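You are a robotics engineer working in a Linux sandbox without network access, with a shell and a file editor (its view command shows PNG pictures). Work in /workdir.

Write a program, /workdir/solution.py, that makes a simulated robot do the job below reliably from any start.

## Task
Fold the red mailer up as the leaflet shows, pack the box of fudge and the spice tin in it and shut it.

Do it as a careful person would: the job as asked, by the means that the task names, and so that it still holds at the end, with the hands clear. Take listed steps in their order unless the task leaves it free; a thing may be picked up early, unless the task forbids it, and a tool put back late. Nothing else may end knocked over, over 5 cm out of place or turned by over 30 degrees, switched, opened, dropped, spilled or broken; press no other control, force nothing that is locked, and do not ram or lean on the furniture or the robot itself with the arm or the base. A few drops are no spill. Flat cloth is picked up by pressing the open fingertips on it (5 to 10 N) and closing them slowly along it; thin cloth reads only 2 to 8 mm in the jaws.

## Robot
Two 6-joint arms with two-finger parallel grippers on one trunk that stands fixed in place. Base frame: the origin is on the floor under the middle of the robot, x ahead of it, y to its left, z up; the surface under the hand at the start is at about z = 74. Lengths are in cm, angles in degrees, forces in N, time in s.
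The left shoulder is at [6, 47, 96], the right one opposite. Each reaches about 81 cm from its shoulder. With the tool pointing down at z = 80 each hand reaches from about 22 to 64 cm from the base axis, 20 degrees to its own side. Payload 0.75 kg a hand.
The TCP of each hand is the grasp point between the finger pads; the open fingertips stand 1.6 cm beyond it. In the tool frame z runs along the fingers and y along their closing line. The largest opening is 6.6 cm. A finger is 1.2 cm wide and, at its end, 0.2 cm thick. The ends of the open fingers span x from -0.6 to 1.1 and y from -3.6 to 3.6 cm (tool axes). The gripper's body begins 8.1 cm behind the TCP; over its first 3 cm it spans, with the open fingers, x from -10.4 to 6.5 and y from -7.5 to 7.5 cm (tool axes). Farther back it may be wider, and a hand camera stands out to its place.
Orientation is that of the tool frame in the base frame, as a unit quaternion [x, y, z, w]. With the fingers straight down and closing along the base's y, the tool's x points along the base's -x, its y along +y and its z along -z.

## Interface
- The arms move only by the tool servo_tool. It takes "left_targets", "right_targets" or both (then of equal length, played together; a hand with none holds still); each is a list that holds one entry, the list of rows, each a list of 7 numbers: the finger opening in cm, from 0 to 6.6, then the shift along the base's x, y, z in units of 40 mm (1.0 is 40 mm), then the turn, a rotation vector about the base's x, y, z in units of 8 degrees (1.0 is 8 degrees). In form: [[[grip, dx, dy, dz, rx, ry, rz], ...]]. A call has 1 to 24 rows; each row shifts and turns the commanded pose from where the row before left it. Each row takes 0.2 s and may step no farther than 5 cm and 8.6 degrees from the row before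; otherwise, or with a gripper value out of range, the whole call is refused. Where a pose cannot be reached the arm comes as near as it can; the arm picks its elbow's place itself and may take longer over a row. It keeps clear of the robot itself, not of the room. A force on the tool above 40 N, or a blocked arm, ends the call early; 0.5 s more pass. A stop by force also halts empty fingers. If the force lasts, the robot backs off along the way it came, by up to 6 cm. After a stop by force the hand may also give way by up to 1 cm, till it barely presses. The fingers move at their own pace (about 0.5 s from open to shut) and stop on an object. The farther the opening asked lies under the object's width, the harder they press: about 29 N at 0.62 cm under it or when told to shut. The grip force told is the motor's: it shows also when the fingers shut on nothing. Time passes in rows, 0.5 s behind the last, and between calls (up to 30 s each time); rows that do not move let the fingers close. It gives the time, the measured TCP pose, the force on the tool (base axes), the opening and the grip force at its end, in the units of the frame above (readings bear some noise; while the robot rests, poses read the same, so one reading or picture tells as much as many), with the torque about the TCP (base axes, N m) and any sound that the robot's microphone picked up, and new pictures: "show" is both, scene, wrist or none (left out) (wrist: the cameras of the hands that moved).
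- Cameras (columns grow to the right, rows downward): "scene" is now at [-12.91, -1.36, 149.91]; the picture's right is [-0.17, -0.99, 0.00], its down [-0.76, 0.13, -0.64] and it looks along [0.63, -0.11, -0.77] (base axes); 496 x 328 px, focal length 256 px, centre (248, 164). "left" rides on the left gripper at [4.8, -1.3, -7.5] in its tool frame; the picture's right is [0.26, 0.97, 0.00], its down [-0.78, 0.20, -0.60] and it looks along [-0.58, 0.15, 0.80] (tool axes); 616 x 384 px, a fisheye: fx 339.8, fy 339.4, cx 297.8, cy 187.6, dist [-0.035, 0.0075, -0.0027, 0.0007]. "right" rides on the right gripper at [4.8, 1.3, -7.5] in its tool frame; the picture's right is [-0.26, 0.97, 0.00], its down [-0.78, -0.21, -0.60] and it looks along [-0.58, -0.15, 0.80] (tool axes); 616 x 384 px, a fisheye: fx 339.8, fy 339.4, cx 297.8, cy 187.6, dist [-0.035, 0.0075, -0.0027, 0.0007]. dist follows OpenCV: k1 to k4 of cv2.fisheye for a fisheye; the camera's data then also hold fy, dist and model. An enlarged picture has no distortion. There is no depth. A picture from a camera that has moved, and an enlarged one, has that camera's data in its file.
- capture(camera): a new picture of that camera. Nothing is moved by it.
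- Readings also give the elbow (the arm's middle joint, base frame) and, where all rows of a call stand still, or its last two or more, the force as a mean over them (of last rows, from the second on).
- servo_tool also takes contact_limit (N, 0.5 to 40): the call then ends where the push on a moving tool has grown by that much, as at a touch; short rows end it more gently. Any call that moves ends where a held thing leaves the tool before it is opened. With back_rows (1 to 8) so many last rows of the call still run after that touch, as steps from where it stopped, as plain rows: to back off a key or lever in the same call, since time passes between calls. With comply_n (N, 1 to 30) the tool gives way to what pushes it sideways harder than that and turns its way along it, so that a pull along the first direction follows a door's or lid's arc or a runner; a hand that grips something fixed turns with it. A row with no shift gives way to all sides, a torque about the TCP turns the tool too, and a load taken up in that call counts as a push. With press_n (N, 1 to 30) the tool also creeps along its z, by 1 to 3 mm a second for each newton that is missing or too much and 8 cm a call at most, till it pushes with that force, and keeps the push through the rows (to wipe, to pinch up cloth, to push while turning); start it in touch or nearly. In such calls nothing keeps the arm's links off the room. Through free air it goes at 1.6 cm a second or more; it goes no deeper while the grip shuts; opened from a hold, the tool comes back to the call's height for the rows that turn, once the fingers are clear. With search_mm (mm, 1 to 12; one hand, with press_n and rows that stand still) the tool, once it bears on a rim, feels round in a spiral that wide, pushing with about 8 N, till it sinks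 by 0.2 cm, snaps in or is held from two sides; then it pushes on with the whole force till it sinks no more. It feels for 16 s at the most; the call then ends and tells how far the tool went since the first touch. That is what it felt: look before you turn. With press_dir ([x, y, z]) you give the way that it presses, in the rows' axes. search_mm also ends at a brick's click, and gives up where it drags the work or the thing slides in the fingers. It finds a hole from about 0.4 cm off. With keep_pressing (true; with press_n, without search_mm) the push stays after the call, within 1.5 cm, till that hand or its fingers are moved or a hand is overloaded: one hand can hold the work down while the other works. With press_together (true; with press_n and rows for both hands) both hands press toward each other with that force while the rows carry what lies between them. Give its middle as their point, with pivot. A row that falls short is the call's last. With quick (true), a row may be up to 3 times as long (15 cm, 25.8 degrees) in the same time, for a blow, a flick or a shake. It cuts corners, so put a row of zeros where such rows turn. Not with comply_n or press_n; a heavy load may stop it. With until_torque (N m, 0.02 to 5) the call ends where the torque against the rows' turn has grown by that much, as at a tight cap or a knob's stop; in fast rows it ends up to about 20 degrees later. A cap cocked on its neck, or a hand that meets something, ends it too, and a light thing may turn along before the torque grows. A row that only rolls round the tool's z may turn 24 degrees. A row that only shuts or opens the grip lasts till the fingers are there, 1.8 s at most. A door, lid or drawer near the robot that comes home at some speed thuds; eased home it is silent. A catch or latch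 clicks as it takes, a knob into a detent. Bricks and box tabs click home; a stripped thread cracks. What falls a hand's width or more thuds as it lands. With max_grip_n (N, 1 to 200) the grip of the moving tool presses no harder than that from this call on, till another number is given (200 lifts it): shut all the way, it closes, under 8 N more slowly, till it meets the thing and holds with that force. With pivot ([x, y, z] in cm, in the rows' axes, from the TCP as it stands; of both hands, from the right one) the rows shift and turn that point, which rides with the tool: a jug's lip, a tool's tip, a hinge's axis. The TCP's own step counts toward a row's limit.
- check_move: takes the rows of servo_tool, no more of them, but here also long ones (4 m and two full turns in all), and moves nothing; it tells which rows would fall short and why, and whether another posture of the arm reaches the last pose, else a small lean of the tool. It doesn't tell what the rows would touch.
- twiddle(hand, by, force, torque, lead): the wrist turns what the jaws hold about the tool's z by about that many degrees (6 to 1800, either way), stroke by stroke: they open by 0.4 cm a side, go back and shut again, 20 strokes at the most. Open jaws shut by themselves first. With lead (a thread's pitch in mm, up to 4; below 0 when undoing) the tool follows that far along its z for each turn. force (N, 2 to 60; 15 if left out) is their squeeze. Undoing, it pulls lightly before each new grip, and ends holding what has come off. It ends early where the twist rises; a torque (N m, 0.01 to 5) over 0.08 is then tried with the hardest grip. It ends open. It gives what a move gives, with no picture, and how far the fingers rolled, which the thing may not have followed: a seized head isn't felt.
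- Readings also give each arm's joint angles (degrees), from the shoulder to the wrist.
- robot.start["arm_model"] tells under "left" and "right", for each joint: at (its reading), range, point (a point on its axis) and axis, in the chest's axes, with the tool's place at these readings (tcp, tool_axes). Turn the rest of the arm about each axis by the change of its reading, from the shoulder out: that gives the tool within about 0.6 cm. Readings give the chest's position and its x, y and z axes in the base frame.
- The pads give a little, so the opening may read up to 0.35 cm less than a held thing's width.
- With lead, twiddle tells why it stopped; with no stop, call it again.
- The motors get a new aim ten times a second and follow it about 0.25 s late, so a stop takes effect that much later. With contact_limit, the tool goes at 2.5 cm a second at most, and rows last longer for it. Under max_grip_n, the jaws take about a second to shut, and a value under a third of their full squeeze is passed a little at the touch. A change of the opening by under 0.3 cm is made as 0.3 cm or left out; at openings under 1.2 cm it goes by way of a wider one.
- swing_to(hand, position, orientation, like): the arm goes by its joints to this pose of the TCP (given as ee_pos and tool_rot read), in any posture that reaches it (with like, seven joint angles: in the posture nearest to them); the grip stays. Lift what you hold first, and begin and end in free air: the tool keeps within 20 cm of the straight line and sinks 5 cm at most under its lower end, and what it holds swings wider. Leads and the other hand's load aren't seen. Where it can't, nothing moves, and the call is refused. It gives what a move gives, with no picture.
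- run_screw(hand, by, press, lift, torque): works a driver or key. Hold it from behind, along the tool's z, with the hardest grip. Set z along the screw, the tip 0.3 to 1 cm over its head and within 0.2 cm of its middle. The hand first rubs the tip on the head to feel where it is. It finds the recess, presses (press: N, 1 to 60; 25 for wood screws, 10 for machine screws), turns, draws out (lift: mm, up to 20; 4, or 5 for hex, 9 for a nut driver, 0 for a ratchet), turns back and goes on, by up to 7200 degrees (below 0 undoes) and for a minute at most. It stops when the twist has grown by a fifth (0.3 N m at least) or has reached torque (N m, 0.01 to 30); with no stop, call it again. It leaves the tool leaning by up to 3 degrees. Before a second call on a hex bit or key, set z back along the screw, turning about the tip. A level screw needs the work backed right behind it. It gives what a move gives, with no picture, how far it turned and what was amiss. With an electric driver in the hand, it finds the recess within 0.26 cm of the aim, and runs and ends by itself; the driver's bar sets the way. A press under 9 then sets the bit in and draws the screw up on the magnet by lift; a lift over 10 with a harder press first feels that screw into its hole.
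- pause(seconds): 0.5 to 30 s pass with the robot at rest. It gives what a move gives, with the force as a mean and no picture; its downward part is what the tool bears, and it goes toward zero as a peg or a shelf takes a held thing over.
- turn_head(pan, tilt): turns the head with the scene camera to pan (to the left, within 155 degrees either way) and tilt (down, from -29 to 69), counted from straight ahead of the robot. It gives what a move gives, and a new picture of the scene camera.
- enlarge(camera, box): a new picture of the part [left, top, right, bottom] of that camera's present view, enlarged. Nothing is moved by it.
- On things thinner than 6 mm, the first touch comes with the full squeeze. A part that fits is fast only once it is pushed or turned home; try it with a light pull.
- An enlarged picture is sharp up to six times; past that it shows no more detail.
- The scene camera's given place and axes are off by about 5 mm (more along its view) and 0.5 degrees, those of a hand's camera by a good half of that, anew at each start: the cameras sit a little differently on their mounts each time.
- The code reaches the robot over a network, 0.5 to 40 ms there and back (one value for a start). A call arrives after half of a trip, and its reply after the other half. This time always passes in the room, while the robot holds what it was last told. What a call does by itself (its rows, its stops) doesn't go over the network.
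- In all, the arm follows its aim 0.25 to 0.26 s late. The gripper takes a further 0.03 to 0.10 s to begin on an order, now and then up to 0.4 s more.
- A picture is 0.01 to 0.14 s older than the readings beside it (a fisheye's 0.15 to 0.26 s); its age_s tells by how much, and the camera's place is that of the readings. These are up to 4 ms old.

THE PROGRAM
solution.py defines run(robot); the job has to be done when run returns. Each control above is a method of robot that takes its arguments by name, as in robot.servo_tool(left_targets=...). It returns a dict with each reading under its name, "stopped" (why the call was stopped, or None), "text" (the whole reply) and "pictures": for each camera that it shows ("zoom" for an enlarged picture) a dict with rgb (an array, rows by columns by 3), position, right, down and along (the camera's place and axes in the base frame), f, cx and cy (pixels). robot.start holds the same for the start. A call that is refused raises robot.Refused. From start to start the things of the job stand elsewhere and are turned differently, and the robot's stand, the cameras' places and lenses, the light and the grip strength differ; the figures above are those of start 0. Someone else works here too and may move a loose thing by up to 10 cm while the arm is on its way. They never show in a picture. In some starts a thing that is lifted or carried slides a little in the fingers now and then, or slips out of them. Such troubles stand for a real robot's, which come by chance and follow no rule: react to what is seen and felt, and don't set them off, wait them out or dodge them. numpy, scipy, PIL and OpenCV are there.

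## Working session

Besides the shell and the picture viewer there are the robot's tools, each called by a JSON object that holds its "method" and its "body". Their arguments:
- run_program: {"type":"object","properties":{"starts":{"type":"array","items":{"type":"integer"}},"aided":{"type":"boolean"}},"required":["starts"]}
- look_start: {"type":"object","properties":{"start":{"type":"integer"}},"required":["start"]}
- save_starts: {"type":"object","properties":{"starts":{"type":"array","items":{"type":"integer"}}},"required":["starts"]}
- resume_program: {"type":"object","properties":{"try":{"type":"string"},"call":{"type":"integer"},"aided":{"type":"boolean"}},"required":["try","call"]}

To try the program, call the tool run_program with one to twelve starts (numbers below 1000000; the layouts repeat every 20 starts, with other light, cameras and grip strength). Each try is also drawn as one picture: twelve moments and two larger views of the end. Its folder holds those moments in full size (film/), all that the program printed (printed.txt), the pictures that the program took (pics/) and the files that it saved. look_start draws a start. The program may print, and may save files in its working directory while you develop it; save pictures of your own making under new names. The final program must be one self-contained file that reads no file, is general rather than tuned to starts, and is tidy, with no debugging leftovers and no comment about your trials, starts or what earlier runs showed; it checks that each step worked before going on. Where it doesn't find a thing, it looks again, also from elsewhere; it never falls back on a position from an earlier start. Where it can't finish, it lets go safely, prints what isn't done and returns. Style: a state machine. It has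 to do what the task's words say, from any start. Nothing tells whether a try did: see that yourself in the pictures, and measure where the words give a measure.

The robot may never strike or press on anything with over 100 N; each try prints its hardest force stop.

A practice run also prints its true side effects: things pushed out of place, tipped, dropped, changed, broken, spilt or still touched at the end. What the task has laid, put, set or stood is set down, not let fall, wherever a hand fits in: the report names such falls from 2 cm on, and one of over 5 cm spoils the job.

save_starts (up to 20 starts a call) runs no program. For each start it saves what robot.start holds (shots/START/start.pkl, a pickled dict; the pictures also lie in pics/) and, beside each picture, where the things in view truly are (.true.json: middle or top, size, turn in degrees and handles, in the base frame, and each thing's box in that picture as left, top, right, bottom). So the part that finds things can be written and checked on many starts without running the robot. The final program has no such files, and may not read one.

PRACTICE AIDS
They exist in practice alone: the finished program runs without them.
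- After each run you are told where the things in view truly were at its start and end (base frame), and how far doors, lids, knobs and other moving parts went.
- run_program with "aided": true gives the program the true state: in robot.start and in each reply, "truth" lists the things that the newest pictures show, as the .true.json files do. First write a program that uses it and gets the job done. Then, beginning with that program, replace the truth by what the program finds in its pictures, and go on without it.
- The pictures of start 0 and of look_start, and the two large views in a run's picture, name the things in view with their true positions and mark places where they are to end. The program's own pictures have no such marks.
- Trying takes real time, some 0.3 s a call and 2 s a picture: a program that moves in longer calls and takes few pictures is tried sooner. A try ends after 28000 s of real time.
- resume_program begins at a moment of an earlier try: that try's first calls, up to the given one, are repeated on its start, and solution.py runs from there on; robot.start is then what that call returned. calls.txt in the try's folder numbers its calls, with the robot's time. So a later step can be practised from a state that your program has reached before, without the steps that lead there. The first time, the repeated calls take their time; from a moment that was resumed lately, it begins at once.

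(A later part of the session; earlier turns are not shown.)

```bash
cd /workdir && cat src/c_model.py src/e_eyes.py src/f_poses.py
```

```text
# --------------------------------------------------------------------------
# The mailer: panels of the blank in its own axes (u across, v toward the lid)
# --------------------------------------------------------------------------
CARD = 0.28
SIDES = {"L": -1.0, "R": 1.0}


def build_panels():
    """name: (parent, point on the crease, crease axis, outline)."""

    def both(half):
        return half + [(-u, v) for u, v in half[::-1]]

    panels = {
        "base": (None, None, None, both([(8.83, -5.4), (8.83, 5.4)])),
        "front": ("base", (0, -5.4), (-1, 0), both([(0.4, -10.85), (0.85, -11.2), (1.1, -11.9), (8.48, -11.9), (8.48, -5.4)])),
        "back": ("base", (0, 5.4), (1, 0), both([(8.48, 5.4), (8.48, 11.9)])),
        "lid": ("back", (0, 11.9), (1, 0), both([(7.75, 11.9), (7.75, 22.38)])),
        "flap": ("lid", (0, 22.38), (1, 0),
                 both([(7.25, 22.38), (7.25, 26.1), (7.05, 27.0), (6.6, 27.65), (5.95, 28.1), (5.1, 28.28)])),
    }
    ear = [(8.48, 5.75), (13.1, 5.75), (13.45, 6.1), (13.45, 10.1), (11.0, 11.55), (8.48, 11.65)]
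    wing = [(7.75, 12.2), (8.6, 12.35), (9.7, 12.85), (11.0, 13.85), (12.2, 15.1), (13.3, 16.55), (13.3, 19.8), (7.75, 21.75)]
    for side, s in SIDES.items():
        for name, parent, outline in (
            ("back ear", "back", ear),
            ("front ear", "front", [(u, -v) for u, v in ear]),
            ("outer", "base", [(8.83, -5.52), (15.33, -5.52), (15.33, 5.52), (8.83, 5.52)]),
            ("top", "outer " + side, [(15.33, -5.12), (16.02, -5.12), (16.02, 5.12), (15.33, 5.12)]),
            ("inner", "top " + side, [(16.02, -5.12), (22.28, -4.85), (22.28, 4.85), (16.02, 5.12)]),
            ("wing", "lid", wing),
        ):
            panels[f"{name} {side}"] = (parent, (s * outline[0][0], 0), (0, -s), [(s * u, v) for u, v in outline])
    return panels


PANELS = build_panels()


def outline_edges(outline):
    """(start, end, outward normal) of each edge of an outline."""
    outline = np.array(outline, float)
    turn = np.sign(cv2.contourArea(outline.astype("f4"), True))
    return [(a, b, turn * unit([b[1] - a[1], a[0] - b[0]])) for a, b in zip(outline, np.roll(outline, -1, 0))]


def edge_samples(step=0.45):
    """Panel number, place and outward normal of points along all panels' edges, the tabs left out."""
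    rows = [(k, *(a + (b - a) * f), 0.0, *normal, 0.0)
            for k, panel in enumerate(PANELS.values()) for a, b, normal in outline_edges(panel[3])
            for count in [max(1, int(np.linalg.norm(b - a) / step))] for f in (np.arange(count) + 0.5) / count]
    rows = np.array([row for row in rows if not (abs(row[1]) > 22 and 1.5 < abs(row[2]) < 4.2)])
    return rows[:, 0].astype(int), rows[:, 1:4], rows[:, 4:]


def outline_grid(outline, step=0.8):
    """Points spread over a panel and along its edges."""
    outline = np.array(outline, "f4")
    grid = np.stack(np.meshgrid(*[np.linspace(a, b, 2 + int((b - a) / step)) for a, b in zip(outline.min(0), outline.max(0))]), -1)
    inside = [p for p in grid.reshape(-1, 2).tolist() if cv2.pointPolygonTest(outline, p, True) > -0.01]
    return np.pad(np.concatenate([inside, outline]), ((0, 0), (0, 1)))


EDGE_PANEL, EDGE_POINT, EDGE_NORMAL = edge_samples()
PANEL_GRID = {name: outline_grid(panel[3]) for name, panel in PANELS.items()}
PANEL_BOUNDS = [np.array([(*normal, -normal @ a) for a, _, normal in outline_edges(cv2.convexHull(np.array(panel[3], "f4"))[:, 0])])
                for panel in PANELS.values()]


class Mailer:
    """Where the mailer lies and how far each crease is folded."""

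    def __init__(self, x, y, yaw, angles=None):
        self.x, self.y, self.yaw = x, y, yaw
        self.angles = dict.fromkeys(PANELS, 0.0) | (angles or {})

    @property
    def axes(self):
        return rot_z(self.yaw)

    def at(self, u, v, height=0.0):
        return np.array([self.x, self.y, TABLE]) + self.axes @ [u, v, height]

    def changed(self, shift=(0.0, 0.0, 0.0), angles=None):
        return Mailer(self.x + shift[0], self.y + shift[1], self.yaw + shift[2], self.angles | (angles or {}))

    def panel_poses(self):
        """For each panel, (R, t) that take its flat mid-plane points to the base frame."""
        poses = {}
        for name, (parent, point, axis, _) in PANELS.items():
            if parent is None:
                poses[name] = (self.axes, self.at(0, 0, CARD / 2))
            elif self.angles[name] == 0:
                poses[name] = poses[parent]
            else:
                R, t = poses[parent]
                fold, crease = from_rotvec(self.angles[name] * np.array([*axis, 0.0])), np.array([*point, 0.0])
                poses[name] = (R @ fold, t + R @ (crease - fold @ crease))
        return poses

    def corners(self):
        """The corners of each panel."""
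        return [np.pad(PANELS[name][3], ((0, 0), (0, 1))) @ R.T + t for name, (R, t) in self.panel_poses().items()]

    def edges(self, eye, which=slice(None)):
        """Points, tangents and outward normals of the panels' edges, on the faces turned to an eye."""
        R, t = (np.array(part)[EDGE_PANEL[which]] for part in zip(*self.panel_poses().values()))
        points, normals = np.einsum("nij,nj->ni", R, EDGE_POINT[which]) + t, np.einsum("nij,nj->ni", R, EDGE_NORMAL[which])
        face = R[:, :, 2] * np.sign(((eye - points) * R[:, :, 2]).sum(1, keepdims=True))
        return points + face * CARD / 2, np.cross(face, normals), normals

    def ray_hits(self, eye, points):
        """For each panel and ray from an eye through a point: where they meet (1 is at the point), or infinity."""
        hits = []
        for (R, t), bounds in zip(self.panel_poses().values(), PANEL_BOUNDS):
            origin, rays = (eye - t) @ R, (points - eye) @ R
            reach = (np.sign(origin[2]) * CARD / 2 - origin[2]) / (rays[:, 2] + 1e-12)
            inside = ((origin[:2] + reach[:, None] * rays[:, :2]) @ bounds[:, :2].T + bounds[:, 2]).max(1) <= 0
            hits.append(np.where(inside & (reach > 0), reach, np.inf))
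        return np.array(hits)

    def silhouette(self, eye):
        """Which edge points have no other panel just beyond them, as seen from an eye."""
        points, tangents, normals = self.edges(eye)
        across = np.cross(points - eye, tangents)
        across /= np.linalg.norm(across, axis=1, keepdims=True)
        slant = (across * normals).sum(1, keepdims=True)
        free = np.isinf(self.ray_hits(eye, points + 0.4 * np.sign(slant) * across)).all(0)
        return np.flatnonzero(free & (np.abs(slant[:, 0]) > 0.15))

    def clearance(self, poses, panels=None):
        """How near a hand comes, in any of some poses, to the panels that stand up."""
        points = [PANEL_GRID[name] @ R.T + t for name, (R, t) in self.panel_poses().items()
                  if R[2, 2] < 0.95 and (panels is None or name in panels)]
        return min(distance_to_hand(np.concatenate(points), pose) for pose in poses) - CARD / 2 if points else np.inf


class Eyes:
    """The cameras, with their errors taken out."""

    def __init__(self, rig):
        self.rig = rig
        self.head = None
        self.shift = np.zeros(6)
        self.gains = dict.fromkeys(("scene", *HANDS), 1.0)

    def turn_head(self, pan, tilt):
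        self.head, self.shift = smoothed(self.rig.call("turn_head", pan=pan, tilt=tilt)["pictures"]["scene"]), np.zeros(6)
        return self.head

    def scene(self):
        return shifted(smoothed(self.rig.call("capture", camera="scene")["pictures"]["scene"], self.gains["scene"]), self.shift)

    def zoom(self, centre, radius):
        """An enlarged picture round a point."""
        camera, (rows, columns) = shifted(self.head, self.shift), self.head["rgb"].shape[:2]
        x, y = project(camera, centre)
        r = camera["f"] * radius / ((centre - camera["position"]) @ camera["along"])
        box = [max(0, x - 1.5 * r), max(0, y - r), min(columns, x + 1.5 * r), min(rows, y + r)]
        picture = self.rig.call("enlarge", camera="scene", box=[int(round(b)) for b in box])["pictures"]["zoom"]
        return shifted(smoothed(picture, self.gains["scene"]), self.shift)

    def hand(self, hand):
        picture = smoothed(self.rig.call("capture", camera=hand)["pictures"][hand], self.gains[hand])
        return self.rig[hand].camera(picture, self.rig[hand].q)

    def calibrate(self, blank, aside):
        """Look at the flat blank from several sides with both hands, which end at the poses `aside`; returns where it lies."""
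        rig, centre = self.rig, blank.at(0, 2)
        self.shift, self.gains, views = np.zeros(6), dict.fromkeys(self.gains, 1.0), []
        for roll, inward, ahead, height in ((0, 0, 0, 90), (55, 0, 10, 86), (55, 25, -10, 88), (-35, 10, -15, 85), (-35, -15, 15, 89)):
            goals = {}
            for hand in HANDS:
                s = -MIRROR[hand]
                R = rot_x(-s * inward) @ rot_y(ahead) @ rot_z(-s * roll) @ tool_frame(-UP, [0, 1, 0])
                p = np.array([centre[0] - 1 - 3 * (roll < 0), centre[1] + s * (16 if roll > 0 else 12), height])
                for _ in range(30):
                    if rig[hand].can_reach([(p, R, OPEN)], 6):
                        break
                    p = p + unit((np.array([36, 26 * s, height]) - p))
                goals[hand] = (p, R, OPEN)
            rig.travel(goals, settle=2, show="wrist")
            views += [(hand, rig[hand].q.copy(), smoothed(rig.reply["pictures"][hand])) for hand in HANDS]
        rig.travel(aside)
        views.append(("scene", None, self.zoom(blank.at(0, 7), 24)))
        blank, self.shift, good = calibrate(rig, views, blank)
        print("   calibration", good)
        if min(good["left"], good["right"]) < 3 or not good["scene"]:
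            raise Trouble("could not calibrate the cameras on the blank")
        for name in self.gains:
            gains = [table_gains(picture if name == "scene" else rig[name].camera(picture, q), blank) for own, q, picture in views if own == name]
            self.gains[name] = np.median([g for g in gains if g is not None] or [np.ones(3)], 0)
        return blank

    def follow_mailer(self, mailer, hands, slack, loose):
        """Where the mailer is now; each hand that looks also corrects its own place."""
        cameras = [self.zoom(mailer.at(0, 5, 2), 20)] + [self.hand(hand) for hand in hands]
        if mismatch(mailer, cameras[0]) > 0.12:
            print("   mismatch", f1(mismatch(mailer, cameras[0]), 2))
            found = find_mailer(self.scene(), mailer, 36)
            if found is None:
                raise Trouble("lost sight of the mailer")
            if mismatch(found, cameras[0]) < mismatch(mailer, cameras[0]) - 0.04:
                mailer, slack, cameras[0] = found, 1.2, self.zoom(found.at(0, 5, 2), 20)
        for name, doubt in loose.items():
            if doubt > 6:
                mailer = scan(mailer, cameras, name, 2.5 * doubt)
        doubts = [[0.03] * 6] + [[0.2] * 3 + [0.15] * 3] * len(hands)
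        mailer, shifts, counts = track(mailer, cameras, doubts, slack, {name: min(doubt, 6) for name, doubt in loose.items()})
        for hand, camera, shift, count in zip(hands, cameras[1:], shifts[1:], counts[1:]):
            arm = self.rig[hand]
            if count >= 25:
                arm.base = arm.base + shift[:3] + np.cross(np.radians(shift[3:]), arm.tips - camera["position"])
        self.last = (shifts, counts, mismatch(mailer, cameras[0]))
        return mailer


# --------------------------------------------------------------------------
# Hand poses on the mailer m; level vectors and spots are in its own axes
# --------------------------------------------------------------------------
HAND_OF = {"L": "left", "R": "right"}
OTHER = {"left": "right", "right": "left", "L": "R", "R": "L"}

Fold = namedtuple("Fold", "name hinge out length camera lean opening force")
FRONT_WALL = Fold("front", (3.5, -5.4), (0, -1), 6.5, (-1, 0), (8, -9), OPEN, 12.5)
BACK_EARS = {side: Fold("back ear " + side, (s * 8.48, 7.2), (s, 0), 4.97, (0, -1), (13 * s, 0), 3.2, 8) for side, s in SIDES.items()}
SIDE_WALLS = {side: Fold("inner " + side, (s * 15.33, -0.5), (s, 0), 6.95, (0, 1), (9 * s, -3), 4.6, 10) for side, s in SIDES.items()}

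Pin = namedtuple("Pin", "hand spot lean roll")
FRONT_PINS = Pin("left", (2.5, 3.3), (-20, 20), 270), Pin("left", (-4.0, 3.3), (-20, 20), 270)
EAR_PINS = {"R": Pin("left", (-4.0, 2.0), (-18, 0), 345), "L": Pin("right", (4.0, 2.0), (18, 0), 195)}

FRONT_CREASE, EAR_CREASE, FRONT_REST, BACK_HALFWAY, FLAP_ANGLE = 149.0, 171.0, 86.0, 37.0, 114.0
FIRST_PINCHES = {"L": ((1.8, 3.2), 18), "R": ((1.8, 3.2), 5)}
SECOND_PINCH = (3.2, 3.1), 30

SWEEP = ((4.0, -2.8, 1.5), (4.0, -0.8, 2.0), (3.9, 0.8, 3.6), (3.2, 2.2, 5.0), (1.8, 3.3, 5.0), (0.2, 3.6, 5.0),
         (-1.4, 3.1, 5.0), (-2.4, 2.2, 3.6), (-2.9, 1.2, 2.0), (-2.9, 0.3, SHUT))
EAR_SWEEP = ((4.0, -2.1, SHUT), (4.0, -0.4, 1.2), (3.9, 0.8, 2.2), (3.2, 2.2, 3.6), (1.8, 3.3, 4.7), (0.2, 3.6, 5.0),
             (-1.4, 3.1, 4.5), (-2.4, 2.2, 3.5), (-2.9, 1.2, 2.0), (-2.9, 0.3, SHUT))
FLAP_SWEEP = ((4.8, -2.8, 1.5), (4.8, -0.8, 2.0), (4.8, 1.4, 4.0), (4.5, 3.3, 6.0), (3.4, 4.7, OPEN), (1.8, 5.1, OPEN), (0.0, 4.8, 6.2))
FLAP_SPOT = 0.5

PAD = TIP - [0.0, 0.0, 0.65]
PITCH = 13.0
PACKED = {FUDGE: (-3.3, 0.45, 9.0), TIN: (3.5, 0.4, -9.0)}


def toward_shoulder(hand, point):
    return unit((SHOULDER[hand] - point) * [1, 1, 0])


def frame(m, lean, closing, camera):
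    return hand_frame(*(m.axes @ [*vector, 0.0] for vector in (lean, closing, camera)))


def carried(pose, m, place):
    """A pose that rides with the mailer from m to another place."""
    turn = place.axes @ m.axes.T
    return place.at(0, 0) + turn @ (pose[0] - m.at(0, 0)), turn @ pose[1], pose[2]


def pinning(m, pin):
    """Shut fingertips on the base."""
    return tips_at(m.at(*pin.spot, CARD), frame(m, pin.lean, (-sind(pin.roll), cosd(pin.roll)), (cosd(pin.roll), sind(pin.roll))))


def finger_at(m, fold, angle, gap=0.0, depth=0.0):
    """The outer finger bears on a panel that stands at an angle.

    The fingertip reaches past the panel's edge by depth; gap keeps the pad away from the panel.
    """
    out, R = m.axes @ [*fold.out, 0.0], frame(m, fold.lean, fold.out, fold.camera)
    along, face = out * cosd(angle) + UP * sind(angle), out * sind(angle) - UP * cosd(angle)
    point = m.at(*fold.hinge, CARD / 2) + fold.length * along + CARD / 2 * face
    if angle < 90 - np.dot(fold.lean, fold.out):
        point = point + depth * R[:, 2] + gap * out
    else:
        point = point - depth * along + gap * face
    return tips_at(point, R, fold.opening, out)


def edge_angle(m, fold):
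    """How steeply the line from a crease to the free edge beyond it rises."""
    R, t = m.panel_poses()[fold.name]
    edge = R @ [*(np.array(fold.hinge) + fold.length * np.array(fold.out)), 0.0] + t - m.at(*fold.hinge, CARD / 2)
    return np.degrees(np.arctan2(edge[2], edge @ m.axes @ [*fold.out, 0.0]))


def sweep_round(crease, out, ahead, R, steps):
    """One finger sweeps a panel round its crease, from `out` through `ahead`, and pinches it flat."""
    return [tips_at(crease + a * out + b * ahead, R, opening, ahead) for a, b, opening in steps]


def ear_sweep(m, side, steps=EAR_SWEEP):
    """The sweep of a front ear, which ends pinched to the standing wall."""
    s, (U, V, _) = SIDES[side], m.axes.T
    up, inward = UP * sind(FRONT_REST) - V * cosd(FRONT_REST), V * sind(FRONT_REST) + UP * cosd(FRONT_REST)
    R = from_rotvec((90 - FRONT_REST) * U) @ frame(m, (s * 13, 0), (0, 1), (-s, 0))
    return sweep_round(m.at(s * 8.48, -5.4, CARD / 2) + 3.0 * up, s * U, inward, R, steps)


def front_pinch(m, side):
    """Open astride the front wall, nearly shut, and shut on it."""
    return ear_sweep(m, side, ((-2.9, 1.8, 3.3), (-2.9, 0.75, 1.5), (-2.9, 0.0, SHUT)))


def back_ear_pinch(m, side, spot, lean):
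    """A spot of a back ear between the fingertips; spot counts up the wall and away from it."""
    along, height = rot_z(m.angles["back"])[:2, :2] @ spot
    return tips_at(m.at(SIDES[side] * 8.48, 5.4 + along, CARD / 2 + height), frame(m, (0, lean), (1, 0), (0, -SIDES[side])))


def round_back_crease(m, pose, angle):
    hinge, turn = m.at(0, 5.4, CARD / 2), from_rotvec(angle * m.axes[:, 0])
    return hinge + turn @ (pose[0] - hinge), turn @ pose[1], pose[2]


def astride(m, side, height, opening, inward=0.0):
    """A finger on each side of the line where a side's ears stand."""
    return tips_at(m.at(SIDES[side] * (8.48 - inward), 1.5, height), frame(m, (0, -18), (1, 0), (0, 1)), opening)


def side_frame(m, side, lean, back=-9.0):
    return frame(m, (SIDES[side] * lean, back), (1, 0), (0, 1))


def side_point(m, side, outer, top, inner, reach, gap=0.0):
    """A point on the outside of a side's inner wall, `reach` from its crease."""
    total = outer + top + inner
    links = ((6.5, outer), (0.69, outer + top), (reach, total), (CARD / 2 + gap, total - 90))
    out, height = sum(length * np.array([cosd(angle), sind(angle)]) for length, angle in links)
    return m.at(SIDES[side] * (8.83 + out), -0.5, CARD / 2 + height)


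def side_push(m, side, outer, top, inner, depth, gap=0.0, opening=4.6):
    """The outer finger bears on a side's edge, or on its face once that is steep enough."""
    lean, out = np.interp(outer, [0, 60], [9, 16]), SIDES[side] * m.axes[:, 0]
    R = side_frame(m, side, lean, np.interp(outer, [0, 50], [-3, -9]))
    if outer + top + inner < 90 - lean:
        point = side_point(m, side, outer, top, inner, 6.26) + depth * R[:, 2] + gap * out
    else:
        point = side_point(m, side, outer, top, inner, 6.26 - depth, gap)
    return tips_at(point, R, opening, out)


def side_roll(m, side, outer, top, inner, reach, lean, opening=None, gap=0.0):
    """The inner finger bears on the inner wall; the other one stays on the outer wall unless an opening is given."""
    point, out = side_point(m, side, outer, top, inner, reach, gap), SIDES[side] * m.axes[:, 0]
    opening = opening or (m.at(SIDES[side] * 9.1, 0) - point) @ out / cosd(lean)
    return tips_at(point, side_frame(m, side, lean), opening, -out)


def side_foot(m, side, opening):
    """Astride a rolled side, the outer pad at its foot."""
    return tips_at(m.at(SIDES[side] * 9.05, -0.5, 0.75), side_frame(m, side, 2), opening, SIDES[side] * m.axes[:, 0])


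def wall_pinch(m, side, height, opening):
    """Astride a finished side wall."""
    return tips_at(m.at(SIDES[side] * 8.48, -0.5, height), side_frame(m, side, 0), opening)


def wall_top(m):
    """The fingertips on top of the right wall, clear of the lid's way."""
    return tips_at(m.at(8.65, -1.5, 6.8), frame(m, (25, 0), (1, 0), (0, 1)), 0.6)


def wing_sweep(m, side, steps):
    """The sweep of a wing, with the fingers coming nearly level from its side."""
    s, (R, t) = SIDES[side], m.panel_poses()["lid"]
    out, up, ahead = s * R[:, 0], R[:, 1], R[:, 2]
    tool = tool_frame(-out * sind(72) - up * cosd(72), ahead)
    return sweep_round(R @ [s * 7.75, 18.2, 0] + t, out, ahead, tool if tool[2, 0] < 0 else tool @ rot_z(180), steps)


def lid_frame(m, lean):
    """Tool axes for the left hand over the lid; lean is toward the back."""
    return from_rotvec(-lean * m.axes[:, 0]) @ frame(m, (-18, 0), (0, 1), (1, 0))


def flap_sweep(m):
    """A pose beside the flap, then the sweep."""
    R, t = m.panel_poses()["lid"]
    sweep = sweep_round(R @ [FLAP_SPOT, 22.38, 0] + t, R[:, 1], R[:, 2], lid_frame(m, 0), FLAP_SWEEP)
    return [moved(sweep[0], -9 * R[:, 0]), *sweep]


def wedge(m, lid):
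    """One fingertip on the folded flap and the other on the back of the lid."""
    poses = m.changed(angles={"lid": lid, "flap": FLAP_ANGLE}).panel_poses()
    front, ridge = (R @ [FLAP_SPOT, v, -CARD / 2] + t for (R, t), v in ((poses["flap"], 26.18), (poses["lid"], 22.38)))
    R, normal = lid_frame(m, -min(15.0, lid / 2)), poses["lid"][0][:, 2]
    return tips_at(front, R, min(OPEN, abs((ridge - front) @ normal / (R[:, 1] @ normal))), -m.axes[:, 1])


def on_lid(m, lid, reach, lean):
    """The open hand with its rear fingertip on the lid."""
    R, t = m.changed(angles={"lid": lid}).panel_poses()["lid"]
    return tips_at(R @ [FLAP_SPOT, 11.9 + reach, -CARD / 2] + t, lid_frame(m, lean), OPEN, m.axes[:, 1])


def lid_front(m):
    return tips_at(m.at(0, -3.6, 6.8), lid_frame(m, 5))


def grasp_at(item, pitch, opening=OPEN):
    """The pads beside an item's middle; the fisheye is on its +x side and the hand leans the other way."""
    R = hand_frame(-pitch * item.R[:, 0], item.R[:, 1], item.R[:, 0])
    return item.p - R @ PAD, R, opening


def packed(m, goods, back=0.0):
    """An item just over its place in the box, tilted so that the hand leans away from the near wall."""
    u, v, tilt = PACKED[goods]
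    return Item(goods, m.at(u, v - back, CARD + goods.height / 2 + 0.4), m.axes @ rot_y(tilt) @ rot_z(90))
```

```bash
cd /workdir && cat src/g_plan.py src/h_moves.py
```

```text
# --------------------------------------------------------------------------
# Choosing where on the table each stage of the job is done
# --------------------------------------------------------------------------
Stage = namedtuple("Stage", "poses angles card supports")
EASY = 2.0
ORIGIN = Mailer(0.0, 0.0, 0.0)


def card_points(m):
    return m.edges(m.at(0, 0, 50))[0][::4]


def build_stages():
    """For each stage, with the mailer at the origin: key poses, the creases at its start, the card's extent, spots that bear a load."""
    flat = ORIGIN
    front = flat.changed(angles={"front": FRONT_REST})
    eared = front.changed(angles={name: 100.0 for name in PANELS if "ear" in name})
    half, walled = eared.changed(angles={"back": BACK_HALFWAY}), eared.changed(angles={"back": 90.0})
    box = flat.changed(angles={name: 90.0 for name in PANELS if name.split()[0] in ("front", "back", "outer", "top", "inner")})

    def stage(shapes, folds=(), left=(), right=()):
        spots = [np.add(fold.hinge, (fold.length + 0.5) * np.array(fold.out)) for fold in folds] + [(-7, -4), (7, -4), (-7, 4), (7, 4)]
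        return Stage([("left", pose) for pose in left] + [("right", pose) for pose in right], shapes[0].angles,
                     np.concatenate([card_points(m) for m in shapes]), np.array([flat.at(*spot) for spot in spots]))

    def lifted(pose, by=8.0):
        return [pose, moved(pose, by * UP)]

    def prying(fold):
        return [moved(finger_at(flat, fold, 0, 1.6), 0.3 * UP), moved(finger_at(flat, fold, 0, 0.8), 9 * UP)]

    def creasing(fold, angle):
        return prying(fold) + [finger_at(flat, fold, a, 0, 1.3) for a in (angle, 130, 110, 80)] + [moved(finger_at(flat, fold, 85, 1.2, 1.3), 5 * UP)]

    def sweeping(side):
        return lifted(ear_sweep(flat, side)[0], 6) + ear_sweep(flat, side)[2::2]

    def holding(side):
        return lifted(front_pinch(flat, side)[0], 6)

    def halfway(side):
        return lifted(round_back_crease(flat, back_ear_pinch(flat, side, *FIRST_PINCHES[side]), BACK_HALFWAY + 1), 6)

    def back_ear(side):
        return (creasing(BACK_EARS[side], EAR_CREASE) + lifted(pinning(flat, EAR_PINS[OTHER[side]]))
                + lifted(back_ear_pinch(flat, side, *FIRST_PINCHES[side]), 7) + halfway(side)[:1])

    def siding(side):
        pushes = ((30, 10, 38, 1.6), (60, 10, 33, 2.2), (90, 7, 22, 5.1, 0, OPEN), (92, 60, 34, 5.1, 0, OPEN), (92, 102, 34, 5.1, 0, OPEN))
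        return prying(SIDE_WALLS[side]) + [side_push(flat, side, *push) for push in pushes] + lifted(side_foot(flat, side, 4.2), 10)

    def winging(side):
        return wing_sweep(box, side, ((8.5, 2.5, 5.0), (8.0, -2.8, 1.5), *SWEEP[::2]))

    second = back_ear_pinch(half, "L", *SECOND_PINCH)
    packing = [moved(grasp_at(packed(box, goods, back), PITCH, goods.width + 0.7), height * UP)
               for goods in PACKED for height, back in ((0, 0), (7.3, 2))]
    return {
        "front wall": stage([flat, front], [FRONT_WALL], [pose for pin in FRONT_PINS for pose in lifted(pinning(flat, pin))],
                            creasing(FRONT_WALL, FRONT_CREASE) + holding("R")),
        "left front ear": stage([front], left=sweeping("L"), right=holding("R")),
        "right front ear": stage([front], left=holding("L"), right=sweeping("R")),
        "back ears": stage([eared, half], BACK_EARS.values(), back_ear("L"), back_ear("R") + holding("R")),
        "left side": stage([half, walled], [SIDE_WALLS["L"]],
                           halfway("L") + lifted(second, 5) + lifted(round_back_crease(flat, second, 56), 10) + siding("L"),
                           halfway("R") + lifted(astride(flat, "R", CARD, 3.0, 0.4), 10)),
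        "right side": stage([walled.changed(angles={"outer L": 90.0})], [SIDE_WALLS["R"]], lifted(wall_pinch(flat, "L", 0.8, 3.0)), siding("R")),
        "pack left": stage([box], left=packing),
        "pack right": stage([box], right=packing),
        "lid": stage([box], left=winging("L") + flap_sweep(box)[::2] + [wedge(box, 30), wedge(box, 63), on_lid(box, 88, 6.8, 6), lid_front(box)],
                     right=winging("R") + [wall_top(box)]),
    }


STAGES = build_stages()
PLACES = [(x, y, yaw) for x in np.arange(27.0, 42.0, 0.5) for y in np.arange(-4.0, 17.0, 2) for yaw in np.arange(-110.0, -34.0, 5)]


def laid(points, place):
    """Points given for the mailer at the origin, for the mailer at a place."""
    return points @ place.axes.T + [place.x, place.y, 0.0]


def apart(a, b):
    """A rough length of the way from one place of the mailer to another."""
    return np.hypot(a.x - b.x, a.y - b.y) + 0.2 * abs(wrap(a.yaw - b.yaw))


class Plan:
    """A place of the mailer for each stage, and ways between places."""

    def __init__(self, rig, room):
        self.rig, self.room, self.places = rig, room, {}
        last = Mailer(32.0, 6.0, -70.0)
        for name in STAGES:
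            last = self.places[name] = self.best_place(name, last)

    def card_gap(self, points):
        """How far the card keeps from the things on the table and from the robot; what lies flat passes below its platform."""
        return min(self.room.gap(points), (points[:, 0] - PLATFORM_EDGE + 6.0 * (points[:, 2] < TABLE + 1)).min())

    def ease(self, name, place, enough=-np.inf):
        """The least of a stage's margins at a place, roughly in cm; the search ends once it is below `enough`."""
        stage = STAGES[name]
        ease = min(EASY, self.card_gap(laid(stage.card, place)) + 0.3, 0.5 - self.room.past_edge(laid(stage.supports, place)).max())
        for hand, pose in stage.poses:
            if ease < enough:
                break
            pose = carried(pose, ORIGIN, place)
            q = self.rig[hand].joints(*pose[:2])
            if q is None:
                return -9.0
            ease = min(ease, joint_margin(q) / 4, platform_gap((*forward(hand, q), pose[2])) - 0.6, self.room.gap(hand_cloud(pose)))
        return ease

    def best_place(self, name, near):
        best, score = near, self.ease(name, near)
        for place in sorted((Mailer(*place) for place in PLACES), key=lambda place: apart(place, near)):
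            cost = 0.2 + 0.05 * apart(place, near)
            if EASY - cost < score:
                break
            value = self.ease(name, place, score + cost) - cost
            if value > score:
                best, score = place, value
        return best

    def suits(self, name, m):
        """Whether a stage can be done where the mailer lies."""
        return self.ease(name, m) > min(1.2, self.ease(name, self.places[name]) - 0.5)

    def way(self, m, goal, holds=()):
        """Places on a way, bowed round what stands on the table, that the (hand, pose) in holds can follow."""
        change, card = np.array([goal.x - m.x, goal.y - m.y, wrap(goal.yaw - m.yaw)]), card_points(Mailer(0, 0, 0, m.angles))
        count = int(np.ceil(max(np.hypot(*change[:2]) / 0.7, abs(change[2]) / 2.0, 2)))

        def bowed(bow):
            return [m.changed(f * change + 4 * f * (1 - f) * np.array(bow)) for f in np.linspace(0, 1, count + 1)]

        def cost(bow):
            places = bowed(bow)[1:-1:1 + count // 12]
            crowding = np.mean([max(0.0, 1.5 - self.card_gap(laid(card, place))) ** 2 for place in places])
            stuck = sum(not self.rig[hand].can_reach([carried(pose, m, place) for place in places], 1.0) for hand, pose in holds)
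            return crowding + 100 * stuck + 0.01 * np.linalg.norm(bow)

        return bowed(min(((x, y, f * change[2]) for x in (0, -1.5, -3, -6) for y in (0, -4, 4) for f in (0, -0.25, 0.25)), key=cost))

    def swept(self, m):
        """The map cells that the card or the fingers will pass low over."""
        outlines = []
        for name, stage in STAGES.items():
            goal = self.places[name]
            shapes = [corners for place in self.way(Mailer(m.x, m.y, m.yaw, stage.angles), goal) for corners in place.corners()]
            shapes += [cloud[cloud[:, 2] < TABLE + 3.0] for _, pose in stage.poses for cloud in [hand_cloud(carried(pose, ORIGIN, goal))]]
            outlines += [cv2.convexHull(points[:, :2].astype("f4"))[:, 0] for points in shapes if (points[:, 2] < TABLE + 3.0).any()]
            m = goal
        return footprint(outlines)


# --------------------------------------------------------------------------
# Getting the hands to the mailer, holding it and moving it about
# --------------------------------------------------------------------------
ASIDE = {hand: (np.array([27.0, -50.0 * s, 97.0]), tool_frame(-UP, [0, 1, 0]), OPEN) for hand, s in MIRROR.items()}


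class Moves:
    """What both hands do at every stage."""

    def __init__(self, rig):
        self.rig, self.eyes = rig, Eyes(rig)
        self.mailer = self.room = self.plan = None

    def expect(self, angles):
        self.mailer = self.mailer.changed(angles=angles)

    def look(self, *hands, slack=0.8, loose=()):
        """Bring the mailer's place and its loose creases up to date; with little slack it must not have moved far."""
        before = self.mailer
        self.mailer = self.eyes.follow_mailer(before, hands, slack, dict(loose))
        if slack < 1.0 and apart(before, self.mailer) > 4.0:
            raise Trouble("the mailer is not where it was")

    def rest_pose(self, hand):
        s = -MIRROR[hand]
        return np.array([31.0, 5.0 + 27.0 * s, 95.0]), hand_frame([0, 0, 0], [1, 0, 0], [0, -s, 0]), self.rig[hand].grip

    def rise(self, *hands, height=84.0, **options):
        """Straight up until the fingertips are at a height."""
        low = [self.rig[hand] for hand in hands if self.rig[hand].tips[2] < height - 0.5]
        if low:
            self.rig.follow({arm.hand: through([arm.pose, moved(arm.pose, UP * (height - arm.tips[2]))], 2.5) for arm in low}, free=True, **options)

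    def leeway(self, pose, other):
        """How far a hand keeps from the other hand, the robot's platform, the mailer and the things on the table."""
        return min(hands_gap(pose, other), platform_gap(pose), self.mailer.clearance([pose]), self.room.gap(hand_cloud(pose)))

    def route(self, hand, goal, other=None):
        """A way through free air, straight by the joints or round by some roomy poses."""
        arm, other = self.rig[hand], other or self.rig[OTHER[hand]].pose
        start = arm.target
        need = min(1.5, self.leeway(start, other) - 0.3, self.leeway(goal, other) - 0.3)
        floor = min((p + R @ TIP)[2] for p, R, _ in (start, goal)) - 1.0
        aside, rest = np.array([-1.0, -7.0 * MIRROR[hand], 3.0]), self.rest_pose(hand)
        for stops in ([], [moved(start, 4 * UP)], [moved(goal, 4 * UP)], [moved(start, aside)], [moved(goal, aside)],
                      [moved(start, aside), moved(goal, aside)], [moved(start, 2 * aside), moved(goal, 2 * aside)], [rest],
                      [moved(start, aside), rest, moved(goal, aside)], [moved(start, 8 * UP), rest, moved(goal, 8 * UP)],
                      [moved(start, 2 * aside), rest, moved(goal, 2 * aside)]):
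            if arm.can_reach(stops):
                poses = [start, *stops, goal]
                way = [pose for a, b in zip(poses, poses[1:]) for pose in arm.joint_way(b, a)]
                if all(self.leeway(pose, other) > need and (pose[0] + pose[1] @ TIP)[2] > floor for pose in way):
                    return way
        raise Trouble(f"found no free way for the {hand} hand")

    def travel(self, goals):
        """Move hands through free air, together where their ways keep apart."""
        if len(goals) == 2:
            try:
                ways = {hand: self.route(hand, goals[hand], goals[OTHER[hand]]) for hand in HANDS}
            except Trouble:
                ways = None
            if ways and min(hands_gap(*[way[min(k, len(way) - 1)] for way in ways.values()]) for k in range(max(map(len, ways.values())))) > 2:
                self.rig.follow(ways, free=True)
                return
        for hand in sorted(goals, key=lambda hand: -hands_gap(goals[hand], self.rig[OTHER[hand]].pose)):
            self.rig.follow({hand: self.route(hand, goals[hand])}, free=True)

    def withdraw(self, *hands):
        self.rise(*hands)
        goals = {hand: self.rest_pose(hand) for hand in hands}
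        self.travel({hand: goal for hand, goal in goals.items() if steps_between(self.rig[hand].pose, goal, 2.0, 8.0) > 1})

    def come_down(self, poses, above=0.7, height=83.0):
        """Bring hands from above to a little over some poses."""
        self.travel({hand: moved(pose, UP * max(above + 1, height - (pose[0] + pose[1] @ TIP)[2])) for hand, pose in poses.items()})
        for gap, step in ((above + 1, 2.5), (above, 0.6)):
            self.rig.follow({hand: through([self.rig[hand].target, moved(pose, UP * gap)], step) for hand, pose in poses.items()}, free=True)

    def push_down(self, hand, force, **options):
        """Push straight down; the soft arm needs a command that slants toward its shoulder for that."""
        self.rig.press(hand, force, unit(-UP + 0.3 * toward_shoulder(hand, self.rig[hand].tips)), **options)

    def touch(self, hand):
        """Lower the fingertips onto flat card, and correct the hand's own height by that."""
        arm = self.rig[hand]
        for _ in range(3):
            self.push_down(hand, 4)
            R = arm.pose[1]
            error = TABLE + CARD - (arm.tips[2] - 0.5 * abs(R[2, 0]) - (arm.width / 2 + 0.1) * abs(R[2, 1]))
            print("   touch", hand, f1(error, 2))  # dev
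            if error > -0.9:
                arm.base[2] += min(error, 0.8)
                return
        raise Trouble(f"something is in the way of the {hand} fingertips")

    def let_go(self, hand, opening=None, height=84.0):
        """Take the load off a hand, open it and lift it clear."""
        arm = self.rig[hand]
        if arm.force[2] > 12:
            self.push_down(hand, 3)
        if opening is not None:
            self.rig.follow({hand: [moved(arm.target, 0, opening)]}, settle=3, max_grip_n=200)
        self.rise(hand, height=height)

    def pin(self, pin):
        """Hold the base down with shut fingertips."""
        self.come_down({pin.hand: pinning(self.mailer, pin)}, above=0.5)
        self.touch(pin.hand)
        self.push_down(pin.hand, 21, keep_pressing=True)
        self.note("pinned")

    def clamp(self, hand):
        """Pinch what stands between the fingers, with their tips pressed on the base."""
        self.push_down(hand, 6)
        self.rig[hand].grip = SHUT
        self.push_down(hand, 18, rows=10, keep_pressing=True, max_grip_n=200)
        self.note("clamped")

    def check_pinch(self, hand, what, layers):
        if not layers * CARD - 0.2 < self.rig[hand].width < layers * CARD + 0.45:
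            raise Trouble(f"the {hand} hand missed {what}")

    def carry(self, hands, stage):
        """Slide the mailer to a stage's place with the hands that pinch it."""
        m, goal = self.mailer, self.plan.places[stage]
        if apart(m, goal) < 0.6:
            return
        holds = [(hand, self.rig[hand].target) for hand in hands]
        places = self.plan.way(m, goal, holds)
        ways = {hand: [carried(pose, m, place) for place in places[1:]] for hand, pose in holds}
        for free in set(HANDS) - set(hands):
            if min(hands_gap(pose, self.rig[free].pose) for pose in ways[OTHER[free]]) < 1.5:
                self.withdraw(free)
        self.rig.follow(ways, settle=2)
        self.mailer = places[-1]
        self.note("carried")

    def slide_ways(self, places):
        """A way for a fingertip of each hand on flat card, along as many of some places as the hands can follow."""
        m, options = places[0], {hand: [] for hand in HANDS}
        spots = [("base", 0, 0), ("lid", 0, 17), ("flap", 0, 25)] + [(f"{name} {side}", s * u, v) for side, s in SIDES.items()
                                                                     for name, u, v in (("outer", 12, 0), ("inner", 19, 0), ("wing", 10.5, 17.5))]
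        panels = m.panel_poses()
        for name, *spot in spots + [("base", -5.5, 0.5), ("base", 5.5, 0.5)]:
            points = [place.at(*spot, CARD) for place in places]
            for hand in HANDS if panels[name][0][2, 2] > 0.998 else ():
                for lean in (0, 15, 30):
                    poses = [tips_at(point, hand_frame(lean * back, np.cross(UP, back), back)) for point in points for back in [toward_shoulder(hand, point)]]
                    count = next((k for k, (point, pose) in enumerate(zip(points, poses)) if self.room.past_edge(point) > -1.0
                                  or self.room.gap(hand_cloud(pose)) < 1.5 or not self.rig[hand].can_reach([pose, moved(pose, 9 * UP)], 5)), len(poses))
                    if count > 2 and m.clearance([poses[0], poses[0]]) > 1.0:
                        options[hand].append((40.0 * count / len(poses) - 0.1 * lean, spot, poses[:count]))
                    if count == len(poses):
                        break
        pairs = sorted(((min(a[0], b[0]) + 0.6 * min(np.hypot(*np.subtract(a[1], b[1])), 32), a[2], b[2])
                        for a in options["left"] for b in options["right"]), key=lambda pair: -pair[0])
        for _, left, right in pairs:
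            both = list(zip(left, right))
            if all(a[0][1] > b[0][1] and hands_gap(a, b) > 2.5 for a, b in both[::4] + both[-1:]):
                return {"left": left[:len(both)], "right": right[:len(both)]}
        raise Trouble("found no way to slide the blank")

    def slide(self, goal):
        """Slide the blank toward a place with a fingertip of each hand on it."""
        rig, ways = self.rig, self.slide_ways(self.plan.way(self.mailer, goal))
        self.come_down({hand: ways[hand][0] for hand in HANDS}, above=1.5)
        self.look()
        rig.follow({hand: through([rig[hand].target, moved(ways[hand][0], 0.5 * UP)], 0.6) for hand in HANDS}, free=True)
        for hand in HANDS:
            self.touch(hand)
            self.push_down(hand, 9)
        before = np.array([rig[hand].tips for hand in HANDS])
        ways = {hand: [moved(pose, UP * (rig[hand].tips[2] - TABLE - CARD)) for pose in ways[hand][1:]] for hand in HANDS}
        for _ in range(4):
            rig.follow(ways, settle=1, press_n=9, press_dir=[0.0, 0.0, -1.0])
            self.note("sliding")
            if max(np.linalg.norm((ways[hand][-1][0] - rig[hand].pose[0])[:2]) for hand in HANDS) < 0.3:
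                break
            ways = {hand: through([rig[hand].pose, ways[hand][-1]], 0.5) for hand in HANDS}
        after = np.array([rig[hand].tips for hand in HANDS])
        turn = wrap(np.degrees(np.angle(complex(*(after[0] - after[1])[:2]) / complex(*(before[0] - before[1])[:2]))))
        centre = after.mean(0) + rot_z(turn) @ (self.mailer.at(0, 0) - before.mean(0))
        self.mailer = Mailer(centre[0], centre[1], self.mailer.yaw + turn, self.mailer.angles)
        self.withdraw(*HANDS)

    def move_box(self, stage):
        """Take the box by a finished side wall and slide it to a stage's place."""
        m = self.mailer
        for side, hand in HAND_OF.items():
            pose = wall_pinch(m, side, 4.0, 3.0)
            ends = [pose, carried(pose, m, self.plan.places[stage])]
            if m.angles["inner " + side] > 80 and self.rig[hand].can_reach(ends + [moved(end, 6 * UP) for end in ends]):
                self.come_down({hand: pose}, above=0.0, height=84.0)
                self.rig.follow({hand: [moved(pose, 0, SHUT)]}, settle=4, max_grip_n=200)
                self.check_pinch(hand, "the side wall", 3)
                self.carry([hand], stage)
                self.let_go(hand, 3.0)
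                self.withdraw(hand)
                return
        raise Trouble("cannot reach the box to move it")

    def bring(self, stage):
        """See to it that the mailer lies where a stage can be done."""
        for _ in range(6):
            if self.plan.suits(stage, self.mailer):
                return
            self.withdraw(*HANDS)
            if self.mailer.angles["inner L"] > 80:
                self.move_box(stage)
            else:
                self.slide(self.plan.places[stage])
            self.look(slack=1.5)
        raise Trouble("could not bring the mailer into reach")
```

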